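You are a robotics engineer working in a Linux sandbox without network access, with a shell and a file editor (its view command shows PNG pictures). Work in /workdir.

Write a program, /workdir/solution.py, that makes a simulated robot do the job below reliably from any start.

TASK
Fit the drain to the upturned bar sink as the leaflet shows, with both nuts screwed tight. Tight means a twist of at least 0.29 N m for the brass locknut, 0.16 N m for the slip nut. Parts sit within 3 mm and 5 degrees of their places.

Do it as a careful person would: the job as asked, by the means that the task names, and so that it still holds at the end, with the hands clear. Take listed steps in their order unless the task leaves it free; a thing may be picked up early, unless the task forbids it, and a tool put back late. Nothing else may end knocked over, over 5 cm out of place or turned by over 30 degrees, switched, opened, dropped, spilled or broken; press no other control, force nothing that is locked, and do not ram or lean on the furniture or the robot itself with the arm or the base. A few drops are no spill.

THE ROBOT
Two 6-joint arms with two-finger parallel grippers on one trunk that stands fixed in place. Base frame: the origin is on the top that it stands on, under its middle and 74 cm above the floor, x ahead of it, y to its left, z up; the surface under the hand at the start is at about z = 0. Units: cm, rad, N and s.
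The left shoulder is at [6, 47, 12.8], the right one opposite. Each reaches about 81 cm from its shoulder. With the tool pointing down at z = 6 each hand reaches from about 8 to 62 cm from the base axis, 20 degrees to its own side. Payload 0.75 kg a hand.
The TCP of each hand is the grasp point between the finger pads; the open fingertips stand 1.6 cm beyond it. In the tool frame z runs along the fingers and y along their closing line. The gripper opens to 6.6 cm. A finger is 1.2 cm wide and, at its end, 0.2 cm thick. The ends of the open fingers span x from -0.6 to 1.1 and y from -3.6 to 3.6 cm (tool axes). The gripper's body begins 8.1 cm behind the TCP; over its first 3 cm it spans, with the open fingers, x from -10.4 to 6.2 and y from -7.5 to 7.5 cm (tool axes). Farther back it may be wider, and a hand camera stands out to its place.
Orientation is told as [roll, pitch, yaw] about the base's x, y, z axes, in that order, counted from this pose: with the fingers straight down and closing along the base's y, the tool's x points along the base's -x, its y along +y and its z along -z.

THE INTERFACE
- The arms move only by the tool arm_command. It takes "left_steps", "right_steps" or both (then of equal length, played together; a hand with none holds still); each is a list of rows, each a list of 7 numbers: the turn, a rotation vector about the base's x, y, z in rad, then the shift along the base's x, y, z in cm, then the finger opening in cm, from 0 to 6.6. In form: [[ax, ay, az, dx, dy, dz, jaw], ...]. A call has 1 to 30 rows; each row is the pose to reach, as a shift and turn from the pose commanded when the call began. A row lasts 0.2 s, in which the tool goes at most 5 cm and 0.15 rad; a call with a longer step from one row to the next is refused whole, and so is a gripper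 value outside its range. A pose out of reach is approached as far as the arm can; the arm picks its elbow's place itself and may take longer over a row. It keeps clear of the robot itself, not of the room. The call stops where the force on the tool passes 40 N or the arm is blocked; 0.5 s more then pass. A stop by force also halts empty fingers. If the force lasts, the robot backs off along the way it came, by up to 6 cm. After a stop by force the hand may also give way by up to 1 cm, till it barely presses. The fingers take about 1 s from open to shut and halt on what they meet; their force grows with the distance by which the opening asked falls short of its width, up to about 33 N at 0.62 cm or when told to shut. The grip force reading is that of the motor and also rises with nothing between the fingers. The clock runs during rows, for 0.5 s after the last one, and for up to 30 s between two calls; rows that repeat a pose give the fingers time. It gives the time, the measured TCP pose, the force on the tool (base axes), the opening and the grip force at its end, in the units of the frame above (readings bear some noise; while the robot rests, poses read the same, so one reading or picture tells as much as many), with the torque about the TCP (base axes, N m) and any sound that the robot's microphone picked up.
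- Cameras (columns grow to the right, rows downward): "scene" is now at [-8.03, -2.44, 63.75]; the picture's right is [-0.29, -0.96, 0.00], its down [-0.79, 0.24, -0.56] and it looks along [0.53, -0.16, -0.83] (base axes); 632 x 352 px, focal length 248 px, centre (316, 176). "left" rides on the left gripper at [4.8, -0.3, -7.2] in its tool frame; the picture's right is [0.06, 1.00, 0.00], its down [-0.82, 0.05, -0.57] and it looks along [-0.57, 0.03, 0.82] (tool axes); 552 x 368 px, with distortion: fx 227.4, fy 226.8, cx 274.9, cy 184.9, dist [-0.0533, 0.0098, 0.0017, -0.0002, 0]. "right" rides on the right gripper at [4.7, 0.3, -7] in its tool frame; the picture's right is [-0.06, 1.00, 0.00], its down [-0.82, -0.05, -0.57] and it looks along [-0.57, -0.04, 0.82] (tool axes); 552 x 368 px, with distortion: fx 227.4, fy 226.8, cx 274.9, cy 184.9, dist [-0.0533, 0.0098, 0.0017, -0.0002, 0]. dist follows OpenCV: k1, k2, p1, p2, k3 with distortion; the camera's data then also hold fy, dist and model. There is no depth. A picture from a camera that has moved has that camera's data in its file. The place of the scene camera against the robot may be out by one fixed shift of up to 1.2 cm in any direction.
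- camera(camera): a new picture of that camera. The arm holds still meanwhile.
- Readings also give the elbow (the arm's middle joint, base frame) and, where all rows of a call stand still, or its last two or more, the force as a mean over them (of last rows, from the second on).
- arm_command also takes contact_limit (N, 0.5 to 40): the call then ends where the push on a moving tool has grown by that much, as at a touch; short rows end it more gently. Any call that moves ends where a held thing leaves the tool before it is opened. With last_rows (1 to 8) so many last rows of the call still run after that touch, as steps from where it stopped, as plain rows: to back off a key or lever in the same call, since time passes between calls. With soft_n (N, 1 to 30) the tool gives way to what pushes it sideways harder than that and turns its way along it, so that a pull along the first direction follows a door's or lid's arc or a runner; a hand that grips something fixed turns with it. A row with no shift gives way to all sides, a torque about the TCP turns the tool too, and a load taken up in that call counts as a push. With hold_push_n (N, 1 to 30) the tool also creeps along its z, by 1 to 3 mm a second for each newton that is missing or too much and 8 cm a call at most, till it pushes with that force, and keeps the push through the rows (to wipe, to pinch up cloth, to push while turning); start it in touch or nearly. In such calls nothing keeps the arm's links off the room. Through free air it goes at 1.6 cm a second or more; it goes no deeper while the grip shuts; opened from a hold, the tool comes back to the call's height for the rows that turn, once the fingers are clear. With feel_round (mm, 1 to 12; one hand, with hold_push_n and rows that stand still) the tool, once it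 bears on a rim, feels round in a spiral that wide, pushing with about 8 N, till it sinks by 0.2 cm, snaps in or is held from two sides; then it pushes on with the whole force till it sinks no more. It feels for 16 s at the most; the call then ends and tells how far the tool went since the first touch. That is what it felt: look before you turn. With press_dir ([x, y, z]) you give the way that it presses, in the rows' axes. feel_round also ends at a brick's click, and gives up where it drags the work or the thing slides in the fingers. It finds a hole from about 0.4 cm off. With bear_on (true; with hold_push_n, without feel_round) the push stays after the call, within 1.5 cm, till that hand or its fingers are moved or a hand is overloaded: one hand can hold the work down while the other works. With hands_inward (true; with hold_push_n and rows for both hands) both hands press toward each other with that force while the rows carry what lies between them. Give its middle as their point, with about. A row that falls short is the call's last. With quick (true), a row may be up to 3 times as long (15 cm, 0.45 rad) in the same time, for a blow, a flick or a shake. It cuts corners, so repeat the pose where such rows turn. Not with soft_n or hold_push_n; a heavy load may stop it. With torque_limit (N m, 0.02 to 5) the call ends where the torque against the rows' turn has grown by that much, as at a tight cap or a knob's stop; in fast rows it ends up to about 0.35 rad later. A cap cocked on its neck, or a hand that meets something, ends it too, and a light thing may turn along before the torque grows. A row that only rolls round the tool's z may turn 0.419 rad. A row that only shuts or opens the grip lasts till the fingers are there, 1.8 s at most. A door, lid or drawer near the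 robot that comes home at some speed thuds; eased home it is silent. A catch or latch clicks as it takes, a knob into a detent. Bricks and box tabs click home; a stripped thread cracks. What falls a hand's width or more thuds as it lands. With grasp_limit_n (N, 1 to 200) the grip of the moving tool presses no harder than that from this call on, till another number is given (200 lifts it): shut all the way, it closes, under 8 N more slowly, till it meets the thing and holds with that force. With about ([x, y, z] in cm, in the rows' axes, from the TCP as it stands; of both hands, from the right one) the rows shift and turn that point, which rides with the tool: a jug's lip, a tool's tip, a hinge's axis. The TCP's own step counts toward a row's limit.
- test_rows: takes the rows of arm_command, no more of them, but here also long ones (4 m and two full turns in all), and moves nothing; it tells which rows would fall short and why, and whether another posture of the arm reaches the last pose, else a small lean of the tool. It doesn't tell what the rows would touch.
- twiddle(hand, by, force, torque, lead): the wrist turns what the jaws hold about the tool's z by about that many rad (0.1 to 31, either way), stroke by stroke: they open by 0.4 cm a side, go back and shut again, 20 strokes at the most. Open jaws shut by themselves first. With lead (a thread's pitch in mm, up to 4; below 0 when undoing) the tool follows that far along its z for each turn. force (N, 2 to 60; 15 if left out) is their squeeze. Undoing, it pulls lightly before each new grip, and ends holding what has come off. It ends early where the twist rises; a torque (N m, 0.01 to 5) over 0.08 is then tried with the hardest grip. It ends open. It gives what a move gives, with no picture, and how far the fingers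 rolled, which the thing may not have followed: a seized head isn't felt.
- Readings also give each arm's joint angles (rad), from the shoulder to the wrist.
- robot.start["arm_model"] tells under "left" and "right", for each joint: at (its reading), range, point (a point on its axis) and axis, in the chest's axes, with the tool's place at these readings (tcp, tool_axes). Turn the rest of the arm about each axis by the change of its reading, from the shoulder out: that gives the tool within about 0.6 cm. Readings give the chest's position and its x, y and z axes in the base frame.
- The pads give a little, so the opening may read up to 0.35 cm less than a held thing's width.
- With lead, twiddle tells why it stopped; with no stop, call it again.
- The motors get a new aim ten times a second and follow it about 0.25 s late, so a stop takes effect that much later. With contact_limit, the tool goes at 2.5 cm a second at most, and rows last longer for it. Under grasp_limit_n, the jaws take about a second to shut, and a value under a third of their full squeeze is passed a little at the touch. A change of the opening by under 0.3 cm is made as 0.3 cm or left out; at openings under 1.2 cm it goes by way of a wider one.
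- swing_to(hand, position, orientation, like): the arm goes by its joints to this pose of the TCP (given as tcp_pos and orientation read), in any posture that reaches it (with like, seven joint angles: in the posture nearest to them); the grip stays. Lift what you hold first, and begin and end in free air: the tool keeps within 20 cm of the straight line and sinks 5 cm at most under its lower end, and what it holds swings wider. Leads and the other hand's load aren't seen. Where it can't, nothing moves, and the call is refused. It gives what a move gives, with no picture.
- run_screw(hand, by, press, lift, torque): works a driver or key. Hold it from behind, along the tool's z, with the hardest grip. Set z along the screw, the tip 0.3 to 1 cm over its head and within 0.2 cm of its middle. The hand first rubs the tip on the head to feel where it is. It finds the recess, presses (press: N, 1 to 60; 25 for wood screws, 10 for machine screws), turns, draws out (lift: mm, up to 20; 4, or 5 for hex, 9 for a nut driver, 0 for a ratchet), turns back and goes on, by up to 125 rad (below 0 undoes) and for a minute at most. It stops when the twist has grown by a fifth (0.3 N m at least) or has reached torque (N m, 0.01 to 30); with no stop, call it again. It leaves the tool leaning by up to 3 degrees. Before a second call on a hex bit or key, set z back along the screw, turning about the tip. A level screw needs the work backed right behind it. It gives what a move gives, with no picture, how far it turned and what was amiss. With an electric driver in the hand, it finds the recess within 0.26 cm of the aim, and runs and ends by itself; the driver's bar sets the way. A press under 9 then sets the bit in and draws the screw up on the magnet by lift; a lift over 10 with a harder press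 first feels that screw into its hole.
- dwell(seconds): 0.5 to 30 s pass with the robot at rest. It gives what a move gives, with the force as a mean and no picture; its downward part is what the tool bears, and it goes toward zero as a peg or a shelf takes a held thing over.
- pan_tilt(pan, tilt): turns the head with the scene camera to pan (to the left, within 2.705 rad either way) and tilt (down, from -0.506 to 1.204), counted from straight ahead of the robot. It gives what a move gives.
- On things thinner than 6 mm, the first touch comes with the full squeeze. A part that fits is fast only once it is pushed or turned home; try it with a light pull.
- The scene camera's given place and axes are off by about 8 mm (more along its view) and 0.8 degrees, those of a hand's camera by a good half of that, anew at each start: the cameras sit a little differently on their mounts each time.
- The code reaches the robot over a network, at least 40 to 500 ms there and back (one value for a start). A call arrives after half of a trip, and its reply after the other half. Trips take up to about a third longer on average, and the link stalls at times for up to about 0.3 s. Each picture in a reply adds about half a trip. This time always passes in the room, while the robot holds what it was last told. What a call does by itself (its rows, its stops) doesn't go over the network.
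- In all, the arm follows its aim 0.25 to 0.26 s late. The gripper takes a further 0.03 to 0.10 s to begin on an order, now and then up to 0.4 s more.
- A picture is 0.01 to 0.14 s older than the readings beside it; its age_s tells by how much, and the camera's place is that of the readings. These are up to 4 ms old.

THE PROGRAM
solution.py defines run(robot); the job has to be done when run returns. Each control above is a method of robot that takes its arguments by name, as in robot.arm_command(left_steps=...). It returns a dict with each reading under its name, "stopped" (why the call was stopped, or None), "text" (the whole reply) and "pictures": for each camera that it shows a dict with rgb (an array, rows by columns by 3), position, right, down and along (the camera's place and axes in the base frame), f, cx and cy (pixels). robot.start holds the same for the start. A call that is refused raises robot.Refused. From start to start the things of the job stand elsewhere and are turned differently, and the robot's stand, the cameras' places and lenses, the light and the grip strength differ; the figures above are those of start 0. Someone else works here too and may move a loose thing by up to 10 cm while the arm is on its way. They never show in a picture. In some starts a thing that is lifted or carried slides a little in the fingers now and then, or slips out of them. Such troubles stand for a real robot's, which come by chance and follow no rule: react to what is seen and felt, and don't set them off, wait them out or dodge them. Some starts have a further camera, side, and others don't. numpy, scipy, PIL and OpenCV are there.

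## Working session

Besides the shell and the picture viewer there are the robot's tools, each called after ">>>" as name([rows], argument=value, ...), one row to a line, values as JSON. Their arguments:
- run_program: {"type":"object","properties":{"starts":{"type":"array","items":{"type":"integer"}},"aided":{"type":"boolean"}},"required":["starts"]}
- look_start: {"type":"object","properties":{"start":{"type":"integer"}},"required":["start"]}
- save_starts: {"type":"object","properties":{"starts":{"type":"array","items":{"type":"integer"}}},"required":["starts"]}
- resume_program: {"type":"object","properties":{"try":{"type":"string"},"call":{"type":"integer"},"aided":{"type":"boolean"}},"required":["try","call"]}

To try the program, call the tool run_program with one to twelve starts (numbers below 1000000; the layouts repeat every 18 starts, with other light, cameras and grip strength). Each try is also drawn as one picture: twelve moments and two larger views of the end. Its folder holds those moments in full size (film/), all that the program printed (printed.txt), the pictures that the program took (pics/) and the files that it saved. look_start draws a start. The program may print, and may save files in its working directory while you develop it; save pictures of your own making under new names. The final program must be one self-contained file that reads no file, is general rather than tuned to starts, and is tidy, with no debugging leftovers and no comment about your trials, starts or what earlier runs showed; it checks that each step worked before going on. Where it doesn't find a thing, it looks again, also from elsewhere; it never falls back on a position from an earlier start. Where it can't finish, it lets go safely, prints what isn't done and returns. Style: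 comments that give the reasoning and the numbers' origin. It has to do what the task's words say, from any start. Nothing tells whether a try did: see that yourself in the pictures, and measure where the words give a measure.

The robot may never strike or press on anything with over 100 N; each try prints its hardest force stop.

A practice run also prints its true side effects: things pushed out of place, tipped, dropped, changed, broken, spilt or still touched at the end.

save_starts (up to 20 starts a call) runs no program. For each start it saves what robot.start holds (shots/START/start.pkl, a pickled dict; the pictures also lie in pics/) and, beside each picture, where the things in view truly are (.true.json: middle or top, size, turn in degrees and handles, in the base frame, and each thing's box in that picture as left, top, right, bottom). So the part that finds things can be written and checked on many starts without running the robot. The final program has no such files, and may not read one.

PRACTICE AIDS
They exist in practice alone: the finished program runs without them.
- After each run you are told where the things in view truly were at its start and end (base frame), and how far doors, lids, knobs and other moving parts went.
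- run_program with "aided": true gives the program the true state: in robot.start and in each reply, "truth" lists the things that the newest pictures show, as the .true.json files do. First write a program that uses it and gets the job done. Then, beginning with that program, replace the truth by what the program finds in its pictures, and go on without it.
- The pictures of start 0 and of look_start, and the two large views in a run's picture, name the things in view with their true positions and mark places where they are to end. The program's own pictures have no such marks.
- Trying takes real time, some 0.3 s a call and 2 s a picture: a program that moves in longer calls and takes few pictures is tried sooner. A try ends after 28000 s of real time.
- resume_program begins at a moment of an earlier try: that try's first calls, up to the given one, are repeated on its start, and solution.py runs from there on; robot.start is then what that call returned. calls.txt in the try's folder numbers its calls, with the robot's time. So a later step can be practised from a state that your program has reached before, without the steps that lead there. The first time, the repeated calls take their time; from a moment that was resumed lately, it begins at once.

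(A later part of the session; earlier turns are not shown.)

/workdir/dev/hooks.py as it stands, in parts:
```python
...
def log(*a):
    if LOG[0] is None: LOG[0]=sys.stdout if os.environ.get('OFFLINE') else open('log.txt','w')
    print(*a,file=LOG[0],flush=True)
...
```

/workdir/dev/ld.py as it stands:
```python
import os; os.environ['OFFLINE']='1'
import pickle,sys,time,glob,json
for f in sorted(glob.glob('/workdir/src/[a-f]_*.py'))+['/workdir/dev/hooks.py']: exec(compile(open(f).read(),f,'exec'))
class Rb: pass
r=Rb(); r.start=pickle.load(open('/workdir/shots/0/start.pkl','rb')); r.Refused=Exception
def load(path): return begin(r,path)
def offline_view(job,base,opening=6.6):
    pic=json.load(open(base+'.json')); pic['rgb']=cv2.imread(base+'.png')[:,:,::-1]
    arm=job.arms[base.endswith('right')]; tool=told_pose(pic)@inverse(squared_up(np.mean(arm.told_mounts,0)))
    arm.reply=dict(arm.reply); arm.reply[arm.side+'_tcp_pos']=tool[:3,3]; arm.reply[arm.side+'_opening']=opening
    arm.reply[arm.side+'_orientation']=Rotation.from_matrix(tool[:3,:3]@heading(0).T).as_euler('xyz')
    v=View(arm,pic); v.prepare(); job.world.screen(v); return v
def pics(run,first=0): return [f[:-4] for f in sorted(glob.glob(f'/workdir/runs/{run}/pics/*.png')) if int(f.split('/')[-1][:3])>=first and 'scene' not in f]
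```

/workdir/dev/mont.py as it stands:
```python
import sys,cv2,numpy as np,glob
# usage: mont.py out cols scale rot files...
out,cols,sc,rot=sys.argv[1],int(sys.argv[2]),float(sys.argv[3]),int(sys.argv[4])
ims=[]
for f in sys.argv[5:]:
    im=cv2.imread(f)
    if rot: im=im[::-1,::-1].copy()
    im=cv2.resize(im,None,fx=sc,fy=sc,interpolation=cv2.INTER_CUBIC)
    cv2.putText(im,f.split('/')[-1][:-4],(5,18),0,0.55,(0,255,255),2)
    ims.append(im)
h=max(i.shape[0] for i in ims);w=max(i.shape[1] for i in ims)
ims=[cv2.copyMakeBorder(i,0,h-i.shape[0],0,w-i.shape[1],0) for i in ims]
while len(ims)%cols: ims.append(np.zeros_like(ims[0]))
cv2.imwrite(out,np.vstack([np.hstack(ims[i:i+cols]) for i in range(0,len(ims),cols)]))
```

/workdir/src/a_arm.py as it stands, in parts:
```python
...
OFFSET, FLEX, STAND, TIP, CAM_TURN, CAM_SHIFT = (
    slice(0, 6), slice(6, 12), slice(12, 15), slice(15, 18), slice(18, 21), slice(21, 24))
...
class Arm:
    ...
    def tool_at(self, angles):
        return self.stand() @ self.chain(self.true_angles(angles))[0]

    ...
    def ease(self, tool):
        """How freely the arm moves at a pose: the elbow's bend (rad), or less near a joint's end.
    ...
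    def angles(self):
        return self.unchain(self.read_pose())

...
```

View /workdir/tmp/m.png

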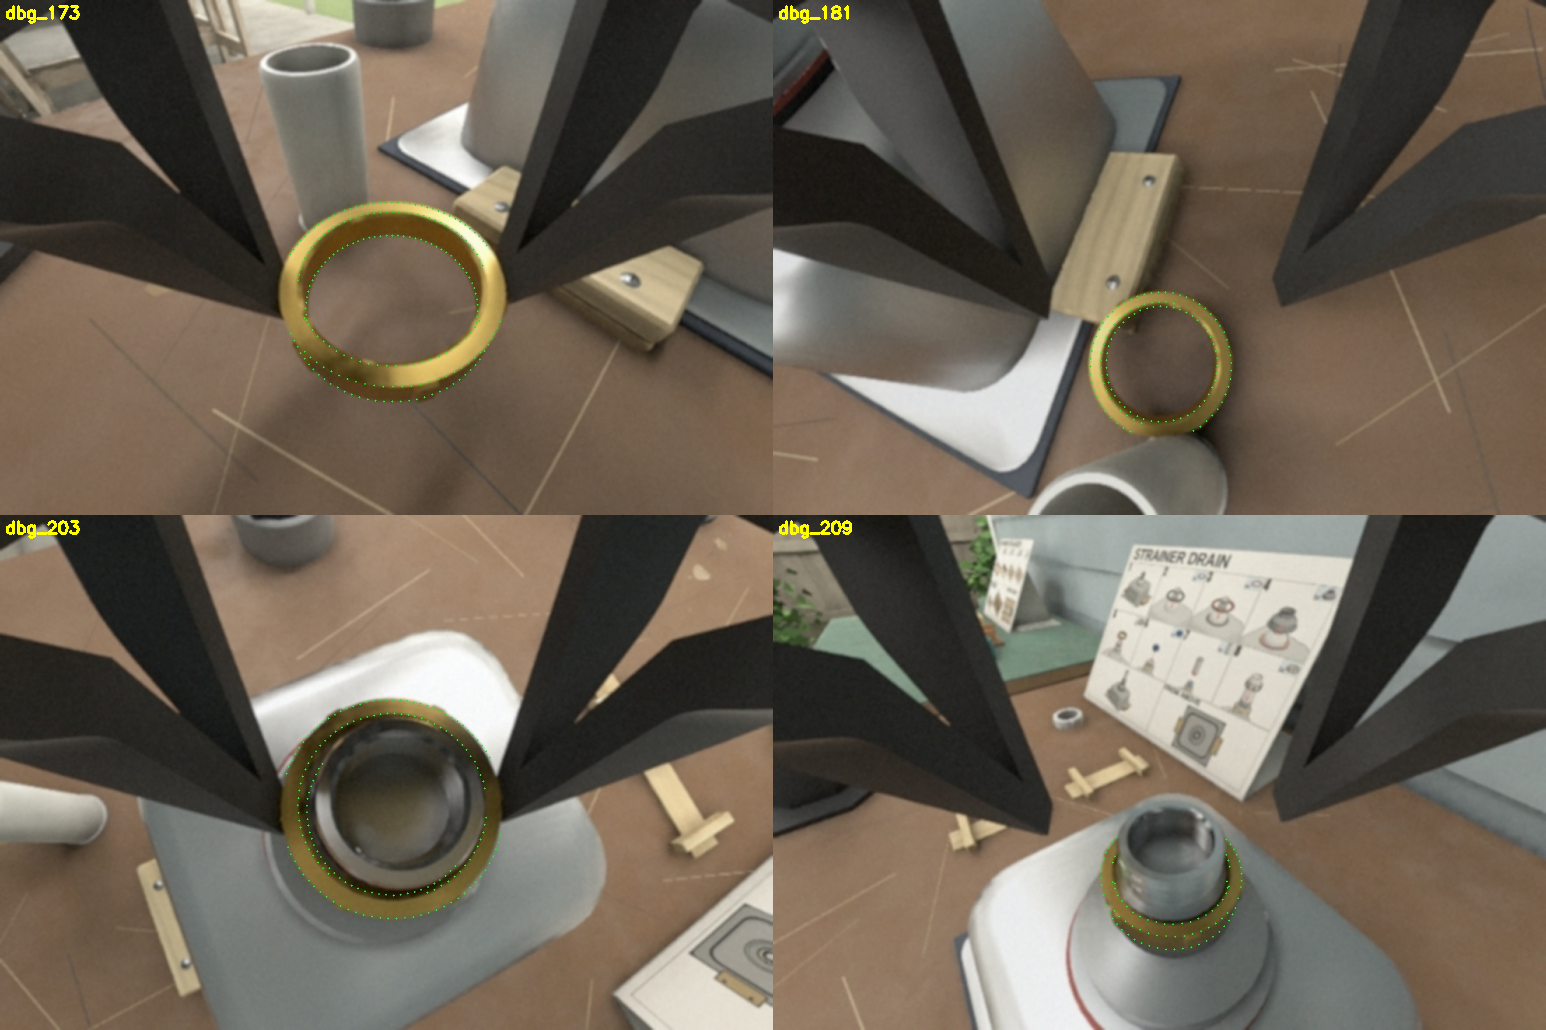

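```bash
cd /workdir; sed -n '/plan rubber/,/CHECKPOINT 2/p' runs/021_start73/log.txt | grep -v "down \|over " | cut -c1-200 | head -70; echo; sed -n '/plan sealing/,$p' runs/021_start76/log.txt | cut -c1-200
```

```text
  [c78 294s] plan rubber gasket [16.954 27.54   1.571] left 1.267 0.1 0.175 2.6 False
  [c87 326s] grip rubber gasket [-0.018 -0.073 -0.022] [ 0.062  0.077 -0.151] 0.99 12.2
      truth c88 rubber gasket [16.9, 27.7, 5.8] 1
  [c89 333s] held [-0.091 -0.026 -0.146  0.007 -0.011] 0.667
      truth c90 rubber gasket [17.8, 31.7, 1.5] 167
  [c90 339s] STOPPED arm_command stopped in row 8 (left hand): the held thing left the tool; the commanded pose is now the measured one t: 212.2 | left_tcp_pos: [18.17, 21.74, 24.52] | left_orientatio
  [c90 339s] MISHAP the left arm was stopped on its way (stopped in row 8 (left hand): the held thing left the tool; the commanded pose is now the measured one)
  [c93 346s] aim left [  2.132  -4.333 -11.725  -2.937   2.472   1.167] [  7.081   7.776 -10.846  -0.939   3.433   8.08 ] [ 0.438 -2.291 -1.186 -0.456  1.761  1.424]
  [c95 356s] spot rubber gasket [(0.48, True, array([17.715, 31.677,  1.272]), array([0.026, 0.227, 0.974])), (0.42, True, array([17.705, 31.662,  1.233]), array([0.039, 0.217, 0.975])), (0.42, True, 
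  [c95 359s] plan rubber gasket [17.715 31.677  1.272] left 1.518 0.0 -2.443 2.6 True
  [c97 371s] ends [(np.float64(0.9689119170984456), array([0.034, 0.234, 0.972]))]
  [c103 381s] STOPPED arm_command stopped in row 1 (left hand): the force on the tool passed its limit at 40 N (the readings are from after the stop); the commanded pose is now the measured one t: 246
  [c103 381s] grip rubber gasket [0.01  0.075 0.093] [0.049 0.125 0.123] 2.37 0.2
  [c105 385s] MISHAP the fingers missed the rubber gasket
  [c107 394s] spot rubber gasket [(0.47, True, array([17.751, 31.715,  1.327]), array([0.031, 0.235, 0.972])), (0.44, True, array([17.742, 31.71 ,  1.318]), array([0.02 , 0.236, 0.971])), (0.43, True,
  [c107 396s] plan rubber gasket [17.751 31.715  1.327] left 1.324 0.2 0.698 2.6 True
  [c110 414s] ends [(np.float64(0.94), array([0.04 , 0.223, 0.974]))]
  [c117 427s] miss [-0.496  0.564  0.066]
  [c118 432s] plan rubber gasket [17.751 31.715  1.327] left 1.324 0.2 0.698 2.6 True
  [c121 440s] aim left [ 30.731  35.513 -49.468  -3.076  42.933  16.574] [ 8.589  8.47  -9.724  1.303  1.893  7.185] [ -4.307 -11.152   7.763  -1.939  -3.153  -1.227]
  [c123 445s] ends [(np.float64(0.9195979899497487), array([0.04 , 0.221, 0.974]))]
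  [c131 464s] grip rubber gasket [ 0.078 -0.041  0.042] [-0.052  0.079 -0.018] 1.15 10.6
      truth c132 rubber gasket [17.6, 31.7, 7.7] 166
  [c133 473s] held [ 0.143  0.007 -0.092  0.002  0.018] 0.674
      truth c134 rubber gasket [27.3, 11.3, 24.5] 177
      truth c135 rubber gasket [22.7, -0.2, 22.1] 179
  [c136 496s] held [-0.12   0.009  0.132 -0.004 -0.016] 0.611
  [c136 496s] axis [22.372  0.11  20.024] [22.425  0.061 19.968] True
      truth c138 rubber gasket [22.3, -0.1, 20.7] 178
  [c140 507s] held [-0.01   0.001  0.004 -0.     0.   ] 0.611
      truth c142 rubber gasket [22.3, 0.0, 19.4] 179
      truth c143 rubber gasket [22.3, 0.0, 18.3] 179
      truth c145 rubber gasket [22.3, 0.0, 16.7] 179
  [c146 524s] held [-0.011 -0.005  0.005 -0.001  0.001] 0.624
  [c146 524s] let go? [-0.018 -0.06  -0.123] 0.002
      truth c147 rubber gasket [22.4, 0.0, 11.4] 180
  [c150 535s] seat rubber gasket [-0.015 -0.015 -0.052] 0.005 0.876 True
  [c150 535s] CHECKPOINT 1
  [c150 537s] plan friction ring [31.92  27.554  1.622] left 1.477 -0.1 -3.142 2.6 False
  [c158 560s] grip friction ring [ 0.054  0.023 -0.063] [ 0.053  0.102 -0.242] 1.15 10.7
  [c159 565s] STOPPED arm_command stopped in row 6 (left hand): the held thing left the tool; the commanded pose is now the measured one t: 372.7 | left_tcp_pos: [31.31, 32.61, 6.63] | left_orientatio
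  [c160 567s] MISHAP the friction ring slipped out of the fingers
  [c163 575s] aim left [ -1.529   4.96  -18.076   0.256  -3.032   1.052] [  4.064  11.55  -11.718   3.593   4.911   4.755] [ 1.119  1.345 -1.992 -0.166  0.406 -2.583]
  [c165 584s] spot friction ring [(0.82, False, array([31.604, 27.973,  1.6  ]), array([0., 0., 1.])), (0.81, False, array([31.603, 27.976,  1.6  ]), array([0., 0., 1.])), (0.8, False, array([31.604, 
  [c165 586s] plan friction ring [31.617 27.962  1.6  ] left 0.938 0.3 -0.0 2.6 False
      truth c173 friction ring [31.6, 28.2, 1.7] 1
  [c173 610s] grip friction ring [ 0.023  0.025 -0.099] [ 0.001  0.244 -0.169] 1.15 10.4
      truth c174 friction ring [31.3, 28.4, 5.5] 1
  [c175 615s] held [ 0.119 -0.018 -0.327 -0.019 -0.011] 0.68
      truth c176 friction ring [22.6, 0.0, 22.6] 1
  [c177 631s] held [ 0.009 -0.     0.003 -0.001 -0.001] 0.786
  [c177 631s] axis [22.51   0.119 20.026] [22.456  0.079 19.974] True
      truth c179 friction ring [22.4, -0.1, 20.8] 0
  [c184 651s] held [-0.002 -0.006  0.007 -0.003 -0.006] 0.728
      truth c186 friction ring [22.5, 0.1, 19.7] 1
      truth c188 friction ring [22.5, 0.0, 18.8] 1
      truth c191 friction ring [22.6, 0.0, 17.9] 0
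      truth c193 friction ring [22.5, -0.1, 16.8] 0
  [c194 676s] held [-0.011  0.018  0.003 -0.     0.008] 0.742
  [c194 676s] let go? [ 0.007 -0.087  0.059] 0.004
      truth c195 friction ring [22.6, 0.0, 11.7] 0
  [c198 689s] seat friction ring [ 0.029 -0.035  0.104] 0.026 0.724 True
  [c198 689s] CHECKPOINT 2

  [c295 831s] plan sealing washer [ 21.249 -28.44    0.005] right 0.333 0.3 1.571 5.5 False
  [c305 857s] grip sealing washer [-0.065  0.052 -0.099] [-0.196  0.076 -0.22 ] 4.03 9.0
      truth c306 sealing washer [21.0, -28.8, 5.3] 0
  [c307 861s] held [ 0.045  0.032 -0.276 -0.007 -0.019] 0.986
      truth c308 sealing washer [23.4, 6.5, 23.6] 0
  [c309 873s] held [ 0.012 -0.001  0.003 -0.001  0.007] 0.933
  [c309 873s] axis [27.051  5.108 20.025] [27.071  5.094 19.992] True
      truth c310 sealing washer [27.4, 5.0, 22.1] 1
      truth c311 sealing washer [27.4, 5.1, 21.0] 1
  [c312 881s] over [0.035 0.012 0.105]
  [c313 883s] held [ 0.012 -0.    -0.015 -0.004  0.   ] 0.928
  [c314 885s] down 0.075 [-0.049  0.048 -0.057] [3.  6.4 2.6]
  [c318 891s] down -0.45 [-0.031  0.028  0.435] [-1.3 -1.2  5.7]
  [c322 898s] down -0.45 [-0.171  0.028  0.431] [-5.3 -2.9 15.1]
  [c326 906s] down -0.45 [0.028 0.03  0.412] [ -4.  -10.5  14.1]
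  [c330 914s] down -0.45 [0.166 0.16  0.429] [ 0.9 -1.6 14.7]
  [c334 921s] down -0.45 [-0.07   0.107  0.424] [-2.2 -1.4 14.2]
  [c335 924s] MISHAP the sealing washer would not slide on
      truth c336 sealing washer [23.4, 6.6, 23.5] 1
  [c337 932s] held [-0.01   0.     0.014  0.005  0.001] 0.938
  [c337 932s] axis [27.031  5.083 20.015] [27.068  5.092 19.992] True
      truth c338 sealing washer [27.3, 4.9, 21.8] 1
      truth c339 sealing washer [27.3, 5.0, 20.8] 1
  [c344 946s] over [-0.015 -0.017 -0.015]
  [c345 948s] held [ 0.013 -0.002 -0.014 -0.005  0.002] 0.942
  [c346 950s] down 0.075 [ 0.061 -0.05   0.145] [2.6 5.5 2.8]
  [c348 955s] down -0.45 [ 0.096 -0.04   0.245] [-3.5 -6.4  2.2]
  [c349 956s] held [ 0.02   0.    -0.024  0.002  0.01 ] 0.923
  [c349 956s] let go? [ 0.085 -0.059  0.262] 0.004
  [c353 964s] seat sealing washer [ 0.084 -0.03  -0.041] 0.002 0.942 True
  [c353 964s] CHECKPOINT 5
  [c353 965s] plan tailpiece [ 32.436 -17.006   2.039] right 0.457 1.2 -0.0 5.2 True
  [c356 976s] ends [(np.float64(0.8555555555555555), array([-0.501, -0.86 ,  0.101])), (np.float64(1.0), array([ 0.503,  0.864, -0.018]))]
  [c356 976s] MISHAP the tailpiece lies the other way round
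  [c356 977s] TROUBLE no hand can take the tailpiece where it lies
  [c356 977s] CHECKPOINT trouble
```

```bash
cd /workdir; sed -n '/plan slip/,/CHECKPOINT 7/p' runs/021_start85/log.txt | cut -c1-160 | head -90; grep -h -A1 "held thing left" runs/021*/log.txt | grep -v "^--" | cut -c1-90 | head -40
```

```text
  [c347 988s] plan slip nut [19.735 50.548 -0.001] left 0.971 -0.3 0.175 6.6 False
  [c355 1008s] grip slip nut [-0.022 -0.013 -0.078] [-0.12   0.016 -0.147] 5.24 12.6
      truth c356 slip nut [19.7, 50.3, 5.2] 1
  [c357 1013s] held [-0.045  0.047 -0.121 -0.    -0.001] 0.856
      truth c358 slip nut [28.6, 25.6, 32.9] 5
      truth c359 slip nut [22.0, 9.7, 30.1] 1
  [c360 1032s] held [ 0.088 -0.042  0.401  0.002 -0.005] 0.726
  [c360 1032s] axis [22.587  5.144 20.246] [22.574  5.116 20.207] True
      truth c361 slip nut [22.6, 6.8, 30.3] 1
  [c361 1040s] STOPPED arm_command None t: 593.0 | left_tcp_pos: [22.33, 7.19, 31.83] | left_orientation: [-0.012, 0.314, 2.037] | left_contact_force: [0.4, -0.
  [c362 1042s] STOPPED arm_command None t: 594.3 | left_tcp_pos: [22.37, 7.13, 32.06] | left_orientation: [-0.014, 0.321, 2.037] | left_contact_force: [-0.1, 0.
  [c363 1045s] STOPPED arm_command None t: 595.3 | left_tcp_pos: [22.25, 7.09, 32.48] | left_orientation: [-0.009, 0.33, 2.037] | left_contact_force: [-0.3, 0.2
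  [c363 1045s] over [-1.072  1.908  1.379]
  [c364 1046s] held [-0.06   0.018  0.067  0.005 -0.014] 0.897
  [c365 1048s] STOPPED arm_command None t: 596.5 | left_tcp_pos: [22.23, 7.0, 32.55] | left_orientation: [-0.003, 0.333, 2.037] | left_contact_force: [0.0, -1.0
      truth c366 slip nut [22.5, 6.6, 31.2] 1
  [c366 1049s] STOPPED arm_command None t: 597.4 | left_tcp_pos: [22.23, 7.01, 32.72] | left_orientation: [-0.004, 0.337, 2.037] | left_contact_force: [-0.2, 1.
  [c366 1049s] down 8.055 [-1.083  1.844  2.342] [-0.2  1.3 -2. ]
  [c367 1051s] STOPPED arm_command None t: 598.2 | left_tcp_pos: [22.28, 6.93, 33.14] | left_orientation: [-0.003, 0.346, 2.037] | left_contact_force: [-1.0, 1.
  [c368 1053s] STOPPED arm_command None t: 599.1 | left_tcp_pos: [22.3, 6.91, 33.31] | left_orientation: [-0.005, 0.351, 2.037] | left_contact_force: [0.7, 0.3,
  [c368 1053s] down 8.055 [-1.164  1.741  2.928] [ 0.7  0.3 -0.8]
      truth c369 slip nut [22.5, 6.4, 32.1] 2
  [c369 1055s] STOPPED arm_command None t: 600.0 | left_tcp_pos: [22.23, 6.88, 33.62] | left_orientation: [0.0, 0.356, 2.037] | left_contact_force: [0.5, 1.1, -
  [c370 1058s] STOPPED arm_command None t: 601.2 | left_tcp_pos: [22.26, 6.76, 33.88] | left_orientation: [0.0, 0.367, 2.037] | left_contact_force: [-0.8, 0.8, 
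  [c370 1058s] down 8.055 [-1.055  1.438  3.496] [-0.8  0.8 -1.4]
  [c371 1060s] STOPPED arm_command None t: 602.1 | left_tcp_pos: [22.29, 6.69, 34.03] | left_orientation: [0.002, 0.372, 2.037] | left_contact_force: [-1.1, 1.8
      truth c372 slip nut [22.4, 6.1, 32.9] 3
  [c372 1063s] STOPPED arm_command None t: 603.0 | left_tcp_pos: [22.12, 6.6, 34.44] | left_orientation: [0.009, 0.379, 2.037] | left_contact_force: [-1.0, 0.5,
  [c372 1063s] down 8.055 [-1.046  1.425  4.055] [-1.   0.5 -0.9]
  [c373 1065s] STOPPED arm_command None t: 603.9 | left_tcp_pos: [22.15, 6.65, 34.59] | left_orientation: [0.007, 0.381, 2.037] | left_contact_force: [-0.3, 2.2
  [c374 1067s] STOPPED arm_command None t: 604.7 | left_tcp_pos: [22.26, 6.47, 34.76] | left_orientation: [0.007, 0.393, 2.037] | left_contact_force: [-0.5, 0.6
  [c374 1067s] down 8.055 [-1.055  1.443  4.371] [-0.5  0.6 -1.3]
      truth c375 slip nut [22.4, 6.0, 33.7] 4
  [c375 1070s] STOPPED arm_command None t: 606.0 | left_tcp_pos: [22.13, 6.47, 35.18] | left_orientation: [0.012, 0.399, 2.037] | left_contact_force: [-0.7, 0.9
  [c375 1070s] MISHAP the slip nut would not slide on
      truth c376 slip nut [22.3, 6.1, 36.5] 5
  [c377 1075s] STOPPED arm_command None t: 608.5 | left_tcp_pos: [22.42, 6.37, 37.66] | left_orientation: [0.004, 0.394, 2.042] | left_contact_force: [-2.2, 3.6
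      truth c378 slip nut [30.6, 37.7, 34.2] 17
      truth c379 slip nut [20.3, 9.2, 31.6] 2
  [c380 1103s] held [-0.023  0.004 -0.022 -0.006  0.016] 0.888
  [c380 1103s] axis [22.545  5.089 20.231] [22.559  5.115 20.214] True
      truth c381 slip nut [22.4, 5.3, 32.4] 1
      truth c382 slip nut [22.2, 4.9, 30.1] 1
  [c388 1125s] over [-0.434  0.153  0.045]
  [c389 1127s] held [ 0.026 -0.009 -0.033 -0.003  0.002] 0.871
      truth c390 slip nut [22.3, 5.0, 29.1] 1
      truth c392 slip nut [22.3, 4.8, 30.0] 2
  [c393 1136s] down 8.055 [-0.405 -0.112  0.545] [ 1.2 -1.   1.7]
      truth c394 slip nut [22.7, 5.1, 28.9] 1
  [c397 1146s] down 8.055 [-0.523  0.068 -0.028] [ 2.4 -3.   2. ]
      truth c398 slip nut [22.2, 4.9, 28.2] 1
      truth c400 slip nut [22.3, 4.7, 29.1] 1
  [c401 1157s] down 7.259 [-0.457 -0.137  0.514] [ 1.3 -0.4  1.9]
      truth c402 slip nut [22.6, 4.9, 28.1] 1
  [c405 1165s] down 7.259 [-0.346 -0.225  0.643] [-1.1  3.6 -3. ]
      truth c408 slip nut [22.5, 4.8, 28.9] 1
  [c409 1173s] down 7.259 [-0.229 -0.098  0.355] [ 1.4 -1.1  1.7]
      truth c411 slip nut [22.1, 4.9, 28.1] 1
  [c413 1183s] down 7.259 [-0.407 -0.089  0.125] [-0.2 -0.2  1.3]
      truth c416 slip nut [22.3, 4.7, 28.2] 5
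  [c417 1195s] down 6.464 [-0.397 -0.23   0.531] [ 2.9 -0.8  9.3]
      truth c419 slip nut [22.5, 5.0, 27.0] 8
      truth c420 slip nut [22.6, 4.6, 27.8] 8
  [c421 1206s] down 6.464 [-0.386 -0.219  0.523] [ 2.3 -4.9  3.6]
      truth c422 slip nut [22.3, 5.1, 27.1] 8
      truth c423 slip nut [22.4, 4.9, 28.0] 8
  [c425 1217s] down 6.464 [-0.439  0.027  0.276] [ 1.6 -1.3  0.7]
      truth c426 slip nut [22.2, 5.0, 26.4] 8
      truth c427 slip nut [22.3, 4.7, 27.4] 8
  [c429 1229s] down 5.668 [-0.2   -0.224  0.767] [-2.   3.8 -2.5]
      truth c431 slip nut [22.5, 4.7, 26.5] 8
  [c433 1240s] down 5.668 [-0.307 -0.144  0.132] [ 1.4 -3.4  1.6]
      truth c436 flanged tailpiece [22.2, 5.0, 24.3] 3
      truth c437 flanged tailpiece [22.4, 4.9, 24.2] 0
  [c437 1249s] down 4.873 [-0.209 -0.058  0.328] [ 0.6 -0.3  0.8]
      truth c438 slip nut [22.5, 4.8, 25.7] 8
  [c441 1259s] down 4.873 [-0.377  0.032 -0.049] [ 2.4 -3.6  2.4]
      truth c443 slip nut [22.2, 4.9, 24.9] 8
  [c445 1269s] down 4.077 [-0.238 -0.15   0.284] [ 2.6 -2.8  1.3]
      truth c446 slip nut [22.3, 5.0, 24.0] 8
  [c449 1279s] down 3.282 [-0.467  0.185  0.055] [1.6 0.  1. ]
  [c453 1288s] down 2.486 [-0.335 -0.066  0.009] [ 2.3 -4.1  1.4]
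      truth c454 slip nut [22.3, 4.9, 22.5] 8
  [c457 1297s] down 1.691 [-0.284 -0.237  0.481] [-2.   3.3 -2.5]
  [c461 1306s] down 1.691 [-0.353 -0.147  0.236] [ 3.2 -3.2  1. ]
      truth c463 slip nut [22.3, 5.0, 21.6] 8
  [c465 1317s] down 0.895 [-0.341 -0.18   0.221] [0.8 0.1 0.9]
      truth c468 sealing washer [22.5, 4.9, 20.2] 3
      truth c468 flanged tailpiece [22.3, 4.7, 24.3] 3
      truth c469 sealing washer [22.5, 4.9, 20.1] 0
  [c90 339s] STOPPED arm_command stopped in row 8 (left hand): the held thing left the too
  [c90 339s] MISHAP the left arm was stopped on its way (stopped in row 8 (left hand): the
  [c93 346s] aim left [  2.132  -4.333 -11.725  -2.937   2.472   1.167] [  7.081   7.776 -
  [c159 565s] STOPPED arm_command stopped in row 6 (left hand): the held thing left the to
  [c160 567s] MISHAP the friction ring slipped out of the fingers
  [c106 370s] STOPPED arm_command stopped in row 9 (left hand): the held thing left the to
  [c106 370s] MISHAP the left arm was stopped on its way (stopped in row 9 (left hand): th
  [c109 376s] aim left [ -0.42   -8.946 -12.554   0.462   0.997  -2.014] [  3.345  14.455 
  [c160 523s] STOPPED arm_command stopped in row 11 (right hand): the held thing left the 
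  [c160 523s] MISHAP the right arm was stopped on its way (stopped in row 11 (right hand):
  [c162 528s] aim right [  0.729 -14.697  -6.321  -2.19   -3.851   1.615] [  7.588  13.999
  [c174 558s] STOPPED arm_command stopped in row 4 (right hand): the held thing left the t
  [c174 558s] MISHAP the right arm was stopped on its way (stopped in row 4 (right hand): 
  [c177 564s] aim right [ -1.311  -2.807 -19.525   0.069  -1.406  -0.503] [  4.697  12.518
  [c76 283s] STOPPED arm_command stopped in row 7 (left hand): the held thing left the too
  [c76 283s] MISHAP the left arm was stopped on its way (stopped in row 7 (left hand): the
      truth c77 rubber gasket [18.6, 32.0, 1.1] 9
  [c88 330s] STOPPED arm_command stopped in row 6 (left hand): the held thing left the too
  [c89 331s] MISHAP the rubber gasket slipped out of the fingers
  [c174 529s] STOPPED arm_command stopped in row 11 (right hand): the held thing left the 
  [c174 529s] MISHAP the right arm was stopped on its way (stopped in row 11 (right hand):
  [c177 535s] aim right [ 0.27  -8.689 -8.634  2.262 -0.325  0.664] [ 4.432  6.855 -5.083 
  [c141 417s] STOPPED arm_command stopped in row 6 (right hand): the held thing left the t
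  [c142 418s] MISHAP the pressure cup slipped out of the fingers
  [c129 438s] STOPPED arm_command stopped in row 6 (left hand): the held thing left the to
  [c130 440s] MISHAP the friction ring slipped out of the fingers
  [c389 1277s] STOPPED arm_command stopped in row 3 (right hand): the held thing left the 
      truth c392 sealing washer [33.6, -0.6, 21.6] 82
```

```bash
cd /workdir; head -c 1500 runs/021_start85/calls.txt; echo ...; sed -n '358,364p;388,394p' runs/021_start85/calls.txt | cut -c1-400; sed -n '/c468/,$p' runs/021_start85/log.txt | grep -v "turn " | cut -c1-160 | head -40
```

```text
1 1.8 s arm_command
2 3.6 s arm_command
3 5.6 s arm_command
4 7.0 s arm_command
5 8.9 s arm_command
6 10.7 s arm_command
7 12.1 s arm_command
8 12.3 s camera
9 15.4 s arm_command
10 15.5 s camera
11 18.6 s arm_command
12 18.7 s camera
13 21.2 s arm_command
14 21.3 s camera
15 23.4 s arm_command
16 23.6 s camera
17 25.5 s arm_command
18 25.6 s camera
19 29.1 s arm_command
20 29.2 s camera
21 31.5 s arm_command
22 31.6 s camera
23 33.5 s arm_command
24 33.6 s camera
25 36.8 s arm_command
26 36.9 s camera
27 39.8 s arm_command
28 41.8 s arm_command
29 41.9 s camera
30 45.0 s arm_command
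31 45.1 s camera
32 48.2 s arm_command
33 48.3 s camera
34 50.9 s arm_command
35 51.3 s camera
36 53.4 s arm_command
37 53.5 s camera
38 55.4 s arm_command
39 55.7 s camera
40 59.2 s arm_command
41 59.4 s camera
42 61.7 s arm_command
43 61.8 s camera
44 63.7 s arm_command
45 63.8 s camera
46 66.9 s arm_command
47 67.0 s camera
48 69.9 s arm_command
49 91.9 s arm_command
50 92.0 s camera
51 94.7 s arm_command
52 94.8 s camera
53 97.3 s arm_command
54 97.4 s camera
55 100.0 s arm_command
56 100.1 s camera
57 104.5 s arm_command
58 108.2 s arm_command
59 108.3 s camera
60 110.8 s arm_command
61 111.0 s camera
62 113.5 s arm_command
63 113.6 s camera
64 122.6 s arm_command
65 122.7 s camera
66 124.9 s arm_command
67 126.0 s arm_command
68 127.0 s arm_command
69 128.0 s arm_command
70 129.1 s arm_command
71 130.1 s arm_command
72 131.1 s arm_command
73 132.5 s arm_command
74 133.6 s arm_command
75 134...
358 584.6 s arm_command
359 587.6 s arm_command
360 587.7 s camera
361 593.0 s arm_command
362 594.3 s arm_command
363 595.3 s arm_command
364 595.4 s camera
388 632.5 s arm_command
389 632.7 s camera
390 634.3 s arm_command
391 635.3 s arm_command
392 636.4 s arm_command
393 637.8 s arm_command
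394 639.0 s arm_command
      truth c468 sealing washer [22.5, 4.9, 20.2] 3
      truth c468 flanged tailpiece [22.3, 4.7, 24.3] 3
      truth c469 sealing washer [22.5, 4.9, 20.1] 0
      truth c469 flanged tailpiece [22.4, 4.9, 24.2] 0
  [c469 1327s] down 0.1 [-0.229 -0.013  0.111] [-0.7  0.2  3.6]
  [c470 1329s] held [ 0.034 -0.01  -0.033  0.001  0.007] 0.542
  [c470 1329s] let go? [-0.289 -0.057  0.167] 0.03
      truth c471 slip nut [22.5, 5.0, 20.8] 0
  [c475 1340s] aim left [ 13.248  22.353 -58.558 -38.117  38.237  -9.174] [ 5.969 10.486 -6.694 -0.058  0.395  2.599] [-10.313  -4.408  16.929   3.784  -8.93   
  [c478 1348s] seat slip nut [-0.01   0.121  0.218] 0.01 0.771 True
  [c478 1348s] CHECKPOINT 7
  [c478 1348s] screw left 0.0 0.933
  [c484 1360s] in [ 0.087 -0.143  0.013]
  [c488 1365s] in [-0.028  0.007 -0.196]
  [c490 1367s] in [0.021 0.066 0.045]
  [c502 1392s] nut [-0.17  -0.055 -0.184] 0.026 0.626
  [c507 1403s] nut [-0.035  0.02  -0.355] 0.008 0.783
  [c512 1415s] nut [-0.044  0.034 -0.453] 0.011 0.764
  [c517 1429s] nut [ 0.012  0.023 -0.581] 0.013 0.833
  [c522 1443s] nut [-0.028  0.036 -0.643] 0.011 0.77
  [c536 1475s] seat slip nut [-0.032  0.157  0.34 ] 0.008 0.758 True
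  [c538 1480s] seat slip nut [-0.031  0.031  0.074] 0.012 0.793 True
  [c538 1480s] CHECKPOINT 7s
  [c538 1480s] ALL DONE
```

```bash
cd /workdir; cat > dev/t34.py <<'EOF'
exec(open('/workdir/dev/ld.py').read())
run=sys.argv[1]; job=load(run+'/'+sys.argv[2])
cams=[int(l.split()[0]) for l in open(f'/workdir/runs/{run}/calls.txt') if 'camera' in l]; P=pics(run,1)
for c,b in zip(cams,P):
    if int(sys.argv[3])<=c<=int(sys.argv[4]):
        v=offline_view(job,b); a=v.arm; t=a.tool_at(v.angles); print(c,a.side,v.angles.round(2),'ease %.2f'%a.ease(t),t[:3,3].round(1),'off',a.error[OFFSET].round(3))
EOF
python3 dev/t34.py 021_start85 ck_6.pkl 350 480; grep -h -m1 -A0 "STOPPED" runs/021_start85/log.txt | head -1; python3 - <<'EOF'
import pickle
s=pickle.load(open('/workdir/shots/0/start.pkl','rb'))
for j in s['arm_model']['left']['joints'] if 'joints' in s['arm_model']['left'] else [s['arm_model']['left']]: print(j)
EOF
```

```text
350 left [ 0.2  -0.26  2.46  0.03  1.23 -0.  ] ease 1.16 [22.  50.9  6.6] off [ 0.01   0.005  0.001 -0.023  0.011  0.047]
357 left [ 0.21 -0.31  2.52  0.03  1.23 -0.01] ease 1.19 [20.  50.4  6.1] off [ 0.01   0.005  0.001 -0.023  0.011  0.047]
360 left [-1.34  0.19  1.06  0.34  1.86  1.68] ease 0.81 [21.4  9.7 31.4] off [ 0.01   0.005  0.001 -0.023  0.011  0.047]
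364 left [-1.2   0.08  1.18  0.04  1.55  3.05] ease -0.01 [22.2  7.3 32.3] off [ 0.01   0.005  0.001 -0.023  0.011  0.047]
380 left [-1.03  0.2   1.   -0.35  1.91 -1.74] ease 0.71 [20.8  9.6 32.9] off [ 0.01   0.005  0.001 -0.023  0.011  0.047]
389 left [-1.06  0.4   0.77 -0.33  1.95 -1.77] ease 0.55 [22.7  5.5 31. ] off [ 0.01   0.005  0.001 -0.023  0.011  0.047]
470 left [-1.05  0.3   1.21 -0.31  1.61 -1.66] ease 0.99 [22.9  5.4 22.3] off [ 0.01   0.005  0.001 -0.023  0.011  0.047]
478 left [-1.2  -0.03  1.43  0.01  1.38 -0.04] ease 0.93 [21.2  8.7 29.1] off [ 0.01   0.005  0.001 -0.023  0.011  0.047]
480 left [-1.2  -0.17  1.52  0.01  1.28 -0.04] ease 0.55 [20.6 10.2 32.1] off [ 0.01   0.005  0.001 -0.023  0.011  0.047]
  [c141 417s] STOPPED arm_command stopped in row 6 (right hand): the held thing left the tool; the commanded pose is now the measured one t: 235.0 | left_tcp_pos: [31.17, 42.75, 33.85] | left_orientation: [0.009, -0.111, 0.033] | left_contact_force: [0.2, 0.6, -1.2] | left_wrist_torque: [-0.02, 0.0, -0.01] | left_opening: 6.58 | left_grasp_force: 0.1 | left_joint angles: [0.194, -0.347, 0.0, 1.555, -0.035, 1.829, 0.216] | left_elbow: [1.5, 47.9, 43.0
{'at': [0.00262, -0.33249, 0.0, 1.58842, -0.00157, 1.90276, -0.00122], 'range': [[-3.05433, 3.05433], [-1.81514, 1.22173], [0.0, 0.0], [0.03491, 3.10669], [-3.05433, 3.05433], [-1.8326, 2.19911], [-3.05433, 3.05433]], 'point': [[6.0, 47.0, -4.8], [6.0, 47.0, 0.0], [6.0, 47.0, 0.0], [1.84, 47.01, 30.3], [20.85, 46.96, 36.5], [30.36, 46.94, 39.6], [30.18, 46.95, 29.12]], 'axis': [[0.0, 0.0, -1.0], [0.0026, 1.0, 0.0], [0.0, 0.0, 0.0], [0.0026, 1.0, 0.0], [-0.9508, 0.0025, -0.3098], [0.0021, 1.0, 0.0015], [0.0171, -0.0015, 0.9999]], 'slides': [False, False, False, False, False, False, False], 'tcp': [30.03, 46.97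, 19.63], 'tool_axes': [[-0.9999, 0.0026, 0.0163], [0.0026, 1.0, 0.0015], [-0.0163, 0.0015, -0.9999]]}
```

```bash
cd /workdir; cat > tmp/s.py <<'EOF'
import glob,re,numpy as np,collections
D=collections.defaultdict(list)
for f in sorted(glob.glob('runs/01[67]*/printed.txt')+glob.glob('runs/0[12]*/log.txt')):
    part=None
    for l in open(f):
        m=re.match(r'  \[c(\d+) \d+s\] plan (.*?) \[',l)
        if m: part=m[2]
        m=re.match(r'  \[c(\d+) \d+s\] axis \[(.*?)\] \[(.*?)\] (\w+)',l)
        if m:
            d=np.array(m[2].split(),float)-np.array(m[3].split(),float); D[part].append(d)
            if np.linalg.norm(d[:2])>0.13 or m[4]=='False': print(f[5:16],m[1],part,d.round(2),m[4])
for p,d in D.items(): d=np.array(d); print(p,len(d),np.sqrt((d**2).mean(0)).round(3))
EOF
python3 tmp/s.py; python3 dev/mont.py tmp/m.png 2 0.7 0 runs/021_start88/dbg_375.jpg runs/021_start88/dbg_378.jpg runs/021_start88/dbg_388.jpg runs/021_start73/dbg_097.jpg
```

```text
016_start20 167 pressure cup [ 0.11 -0.13 -0.16] True
016_start26 301 sealing washer [ 0.16 -0.16 -0.09] True
016_start35 157 locknut [ 0.12 -0.14 -0.05] True
017_start36 144 pressure cup [ 0.02 -0.17 -0.07] True
017_start36 177 locknut [ 0.   -0.22 -0.03] True
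017_start38 145 pressure cup [ 0.04 -0.18 -0.09] True
017_start38 189 locknut [0. 0. 0.] False
017_start41 310 sealing washer [0. 0. 0.] False
017_start49 190 locknut [-0.02  0.15  0.01] True
017_start49 301 sealing washer [0. 0. 0.] False
019_start58 236 locknut [ 0.15  0.05 -0.05] True
021_start72 155 pressure cup [-0.05 -0.16 -0.07] True
021_start72 325 tailpiece [0. 0. 0.] False
021_start73 258 locknut [0. 0. 0.] False
021_start73 374 sealing washer [ 0.22 -0.11 -0.08] True
021_start74 170 pressure cup [ 0.02 -0.19 -0.08] True
021_start74 209 locknut [ 0.16 -0.31 -0.02] True
021_start74 460 tailpiece [0. 0. 0.] False
021_start77 139 pressure cup [ 0.01 -0.17 -0.06] True
021_start77 177 locknut [ 0.13 -0.06 -0.04] True
021_start82 424 tailpiece [0. 0. 0.] False
021_start83 113 friction ring [-0.    0.13 -0.02] True
021_start86 337 tailpiece [0. 0. 0.] False
021_start88 223 locknut [ 0.15 -0.16 -0.08] True
021_start88 375 sealing washer [ 0.27 -0.22  0.02] True
rubber gasket 33 [0.03  0.032 0.049]
friction ring 32 [0.026 0.047 0.048]
pressure cup 32 [0.039 0.077 0.079]
locknut 31 [0.061 0.09  0.031]
sealing washer 33 [0.072 0.06  0.044]
tailpiece 26 [0.013 0.011 0.016]
slip nut 27 [0.018 0.015 0.025]
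```

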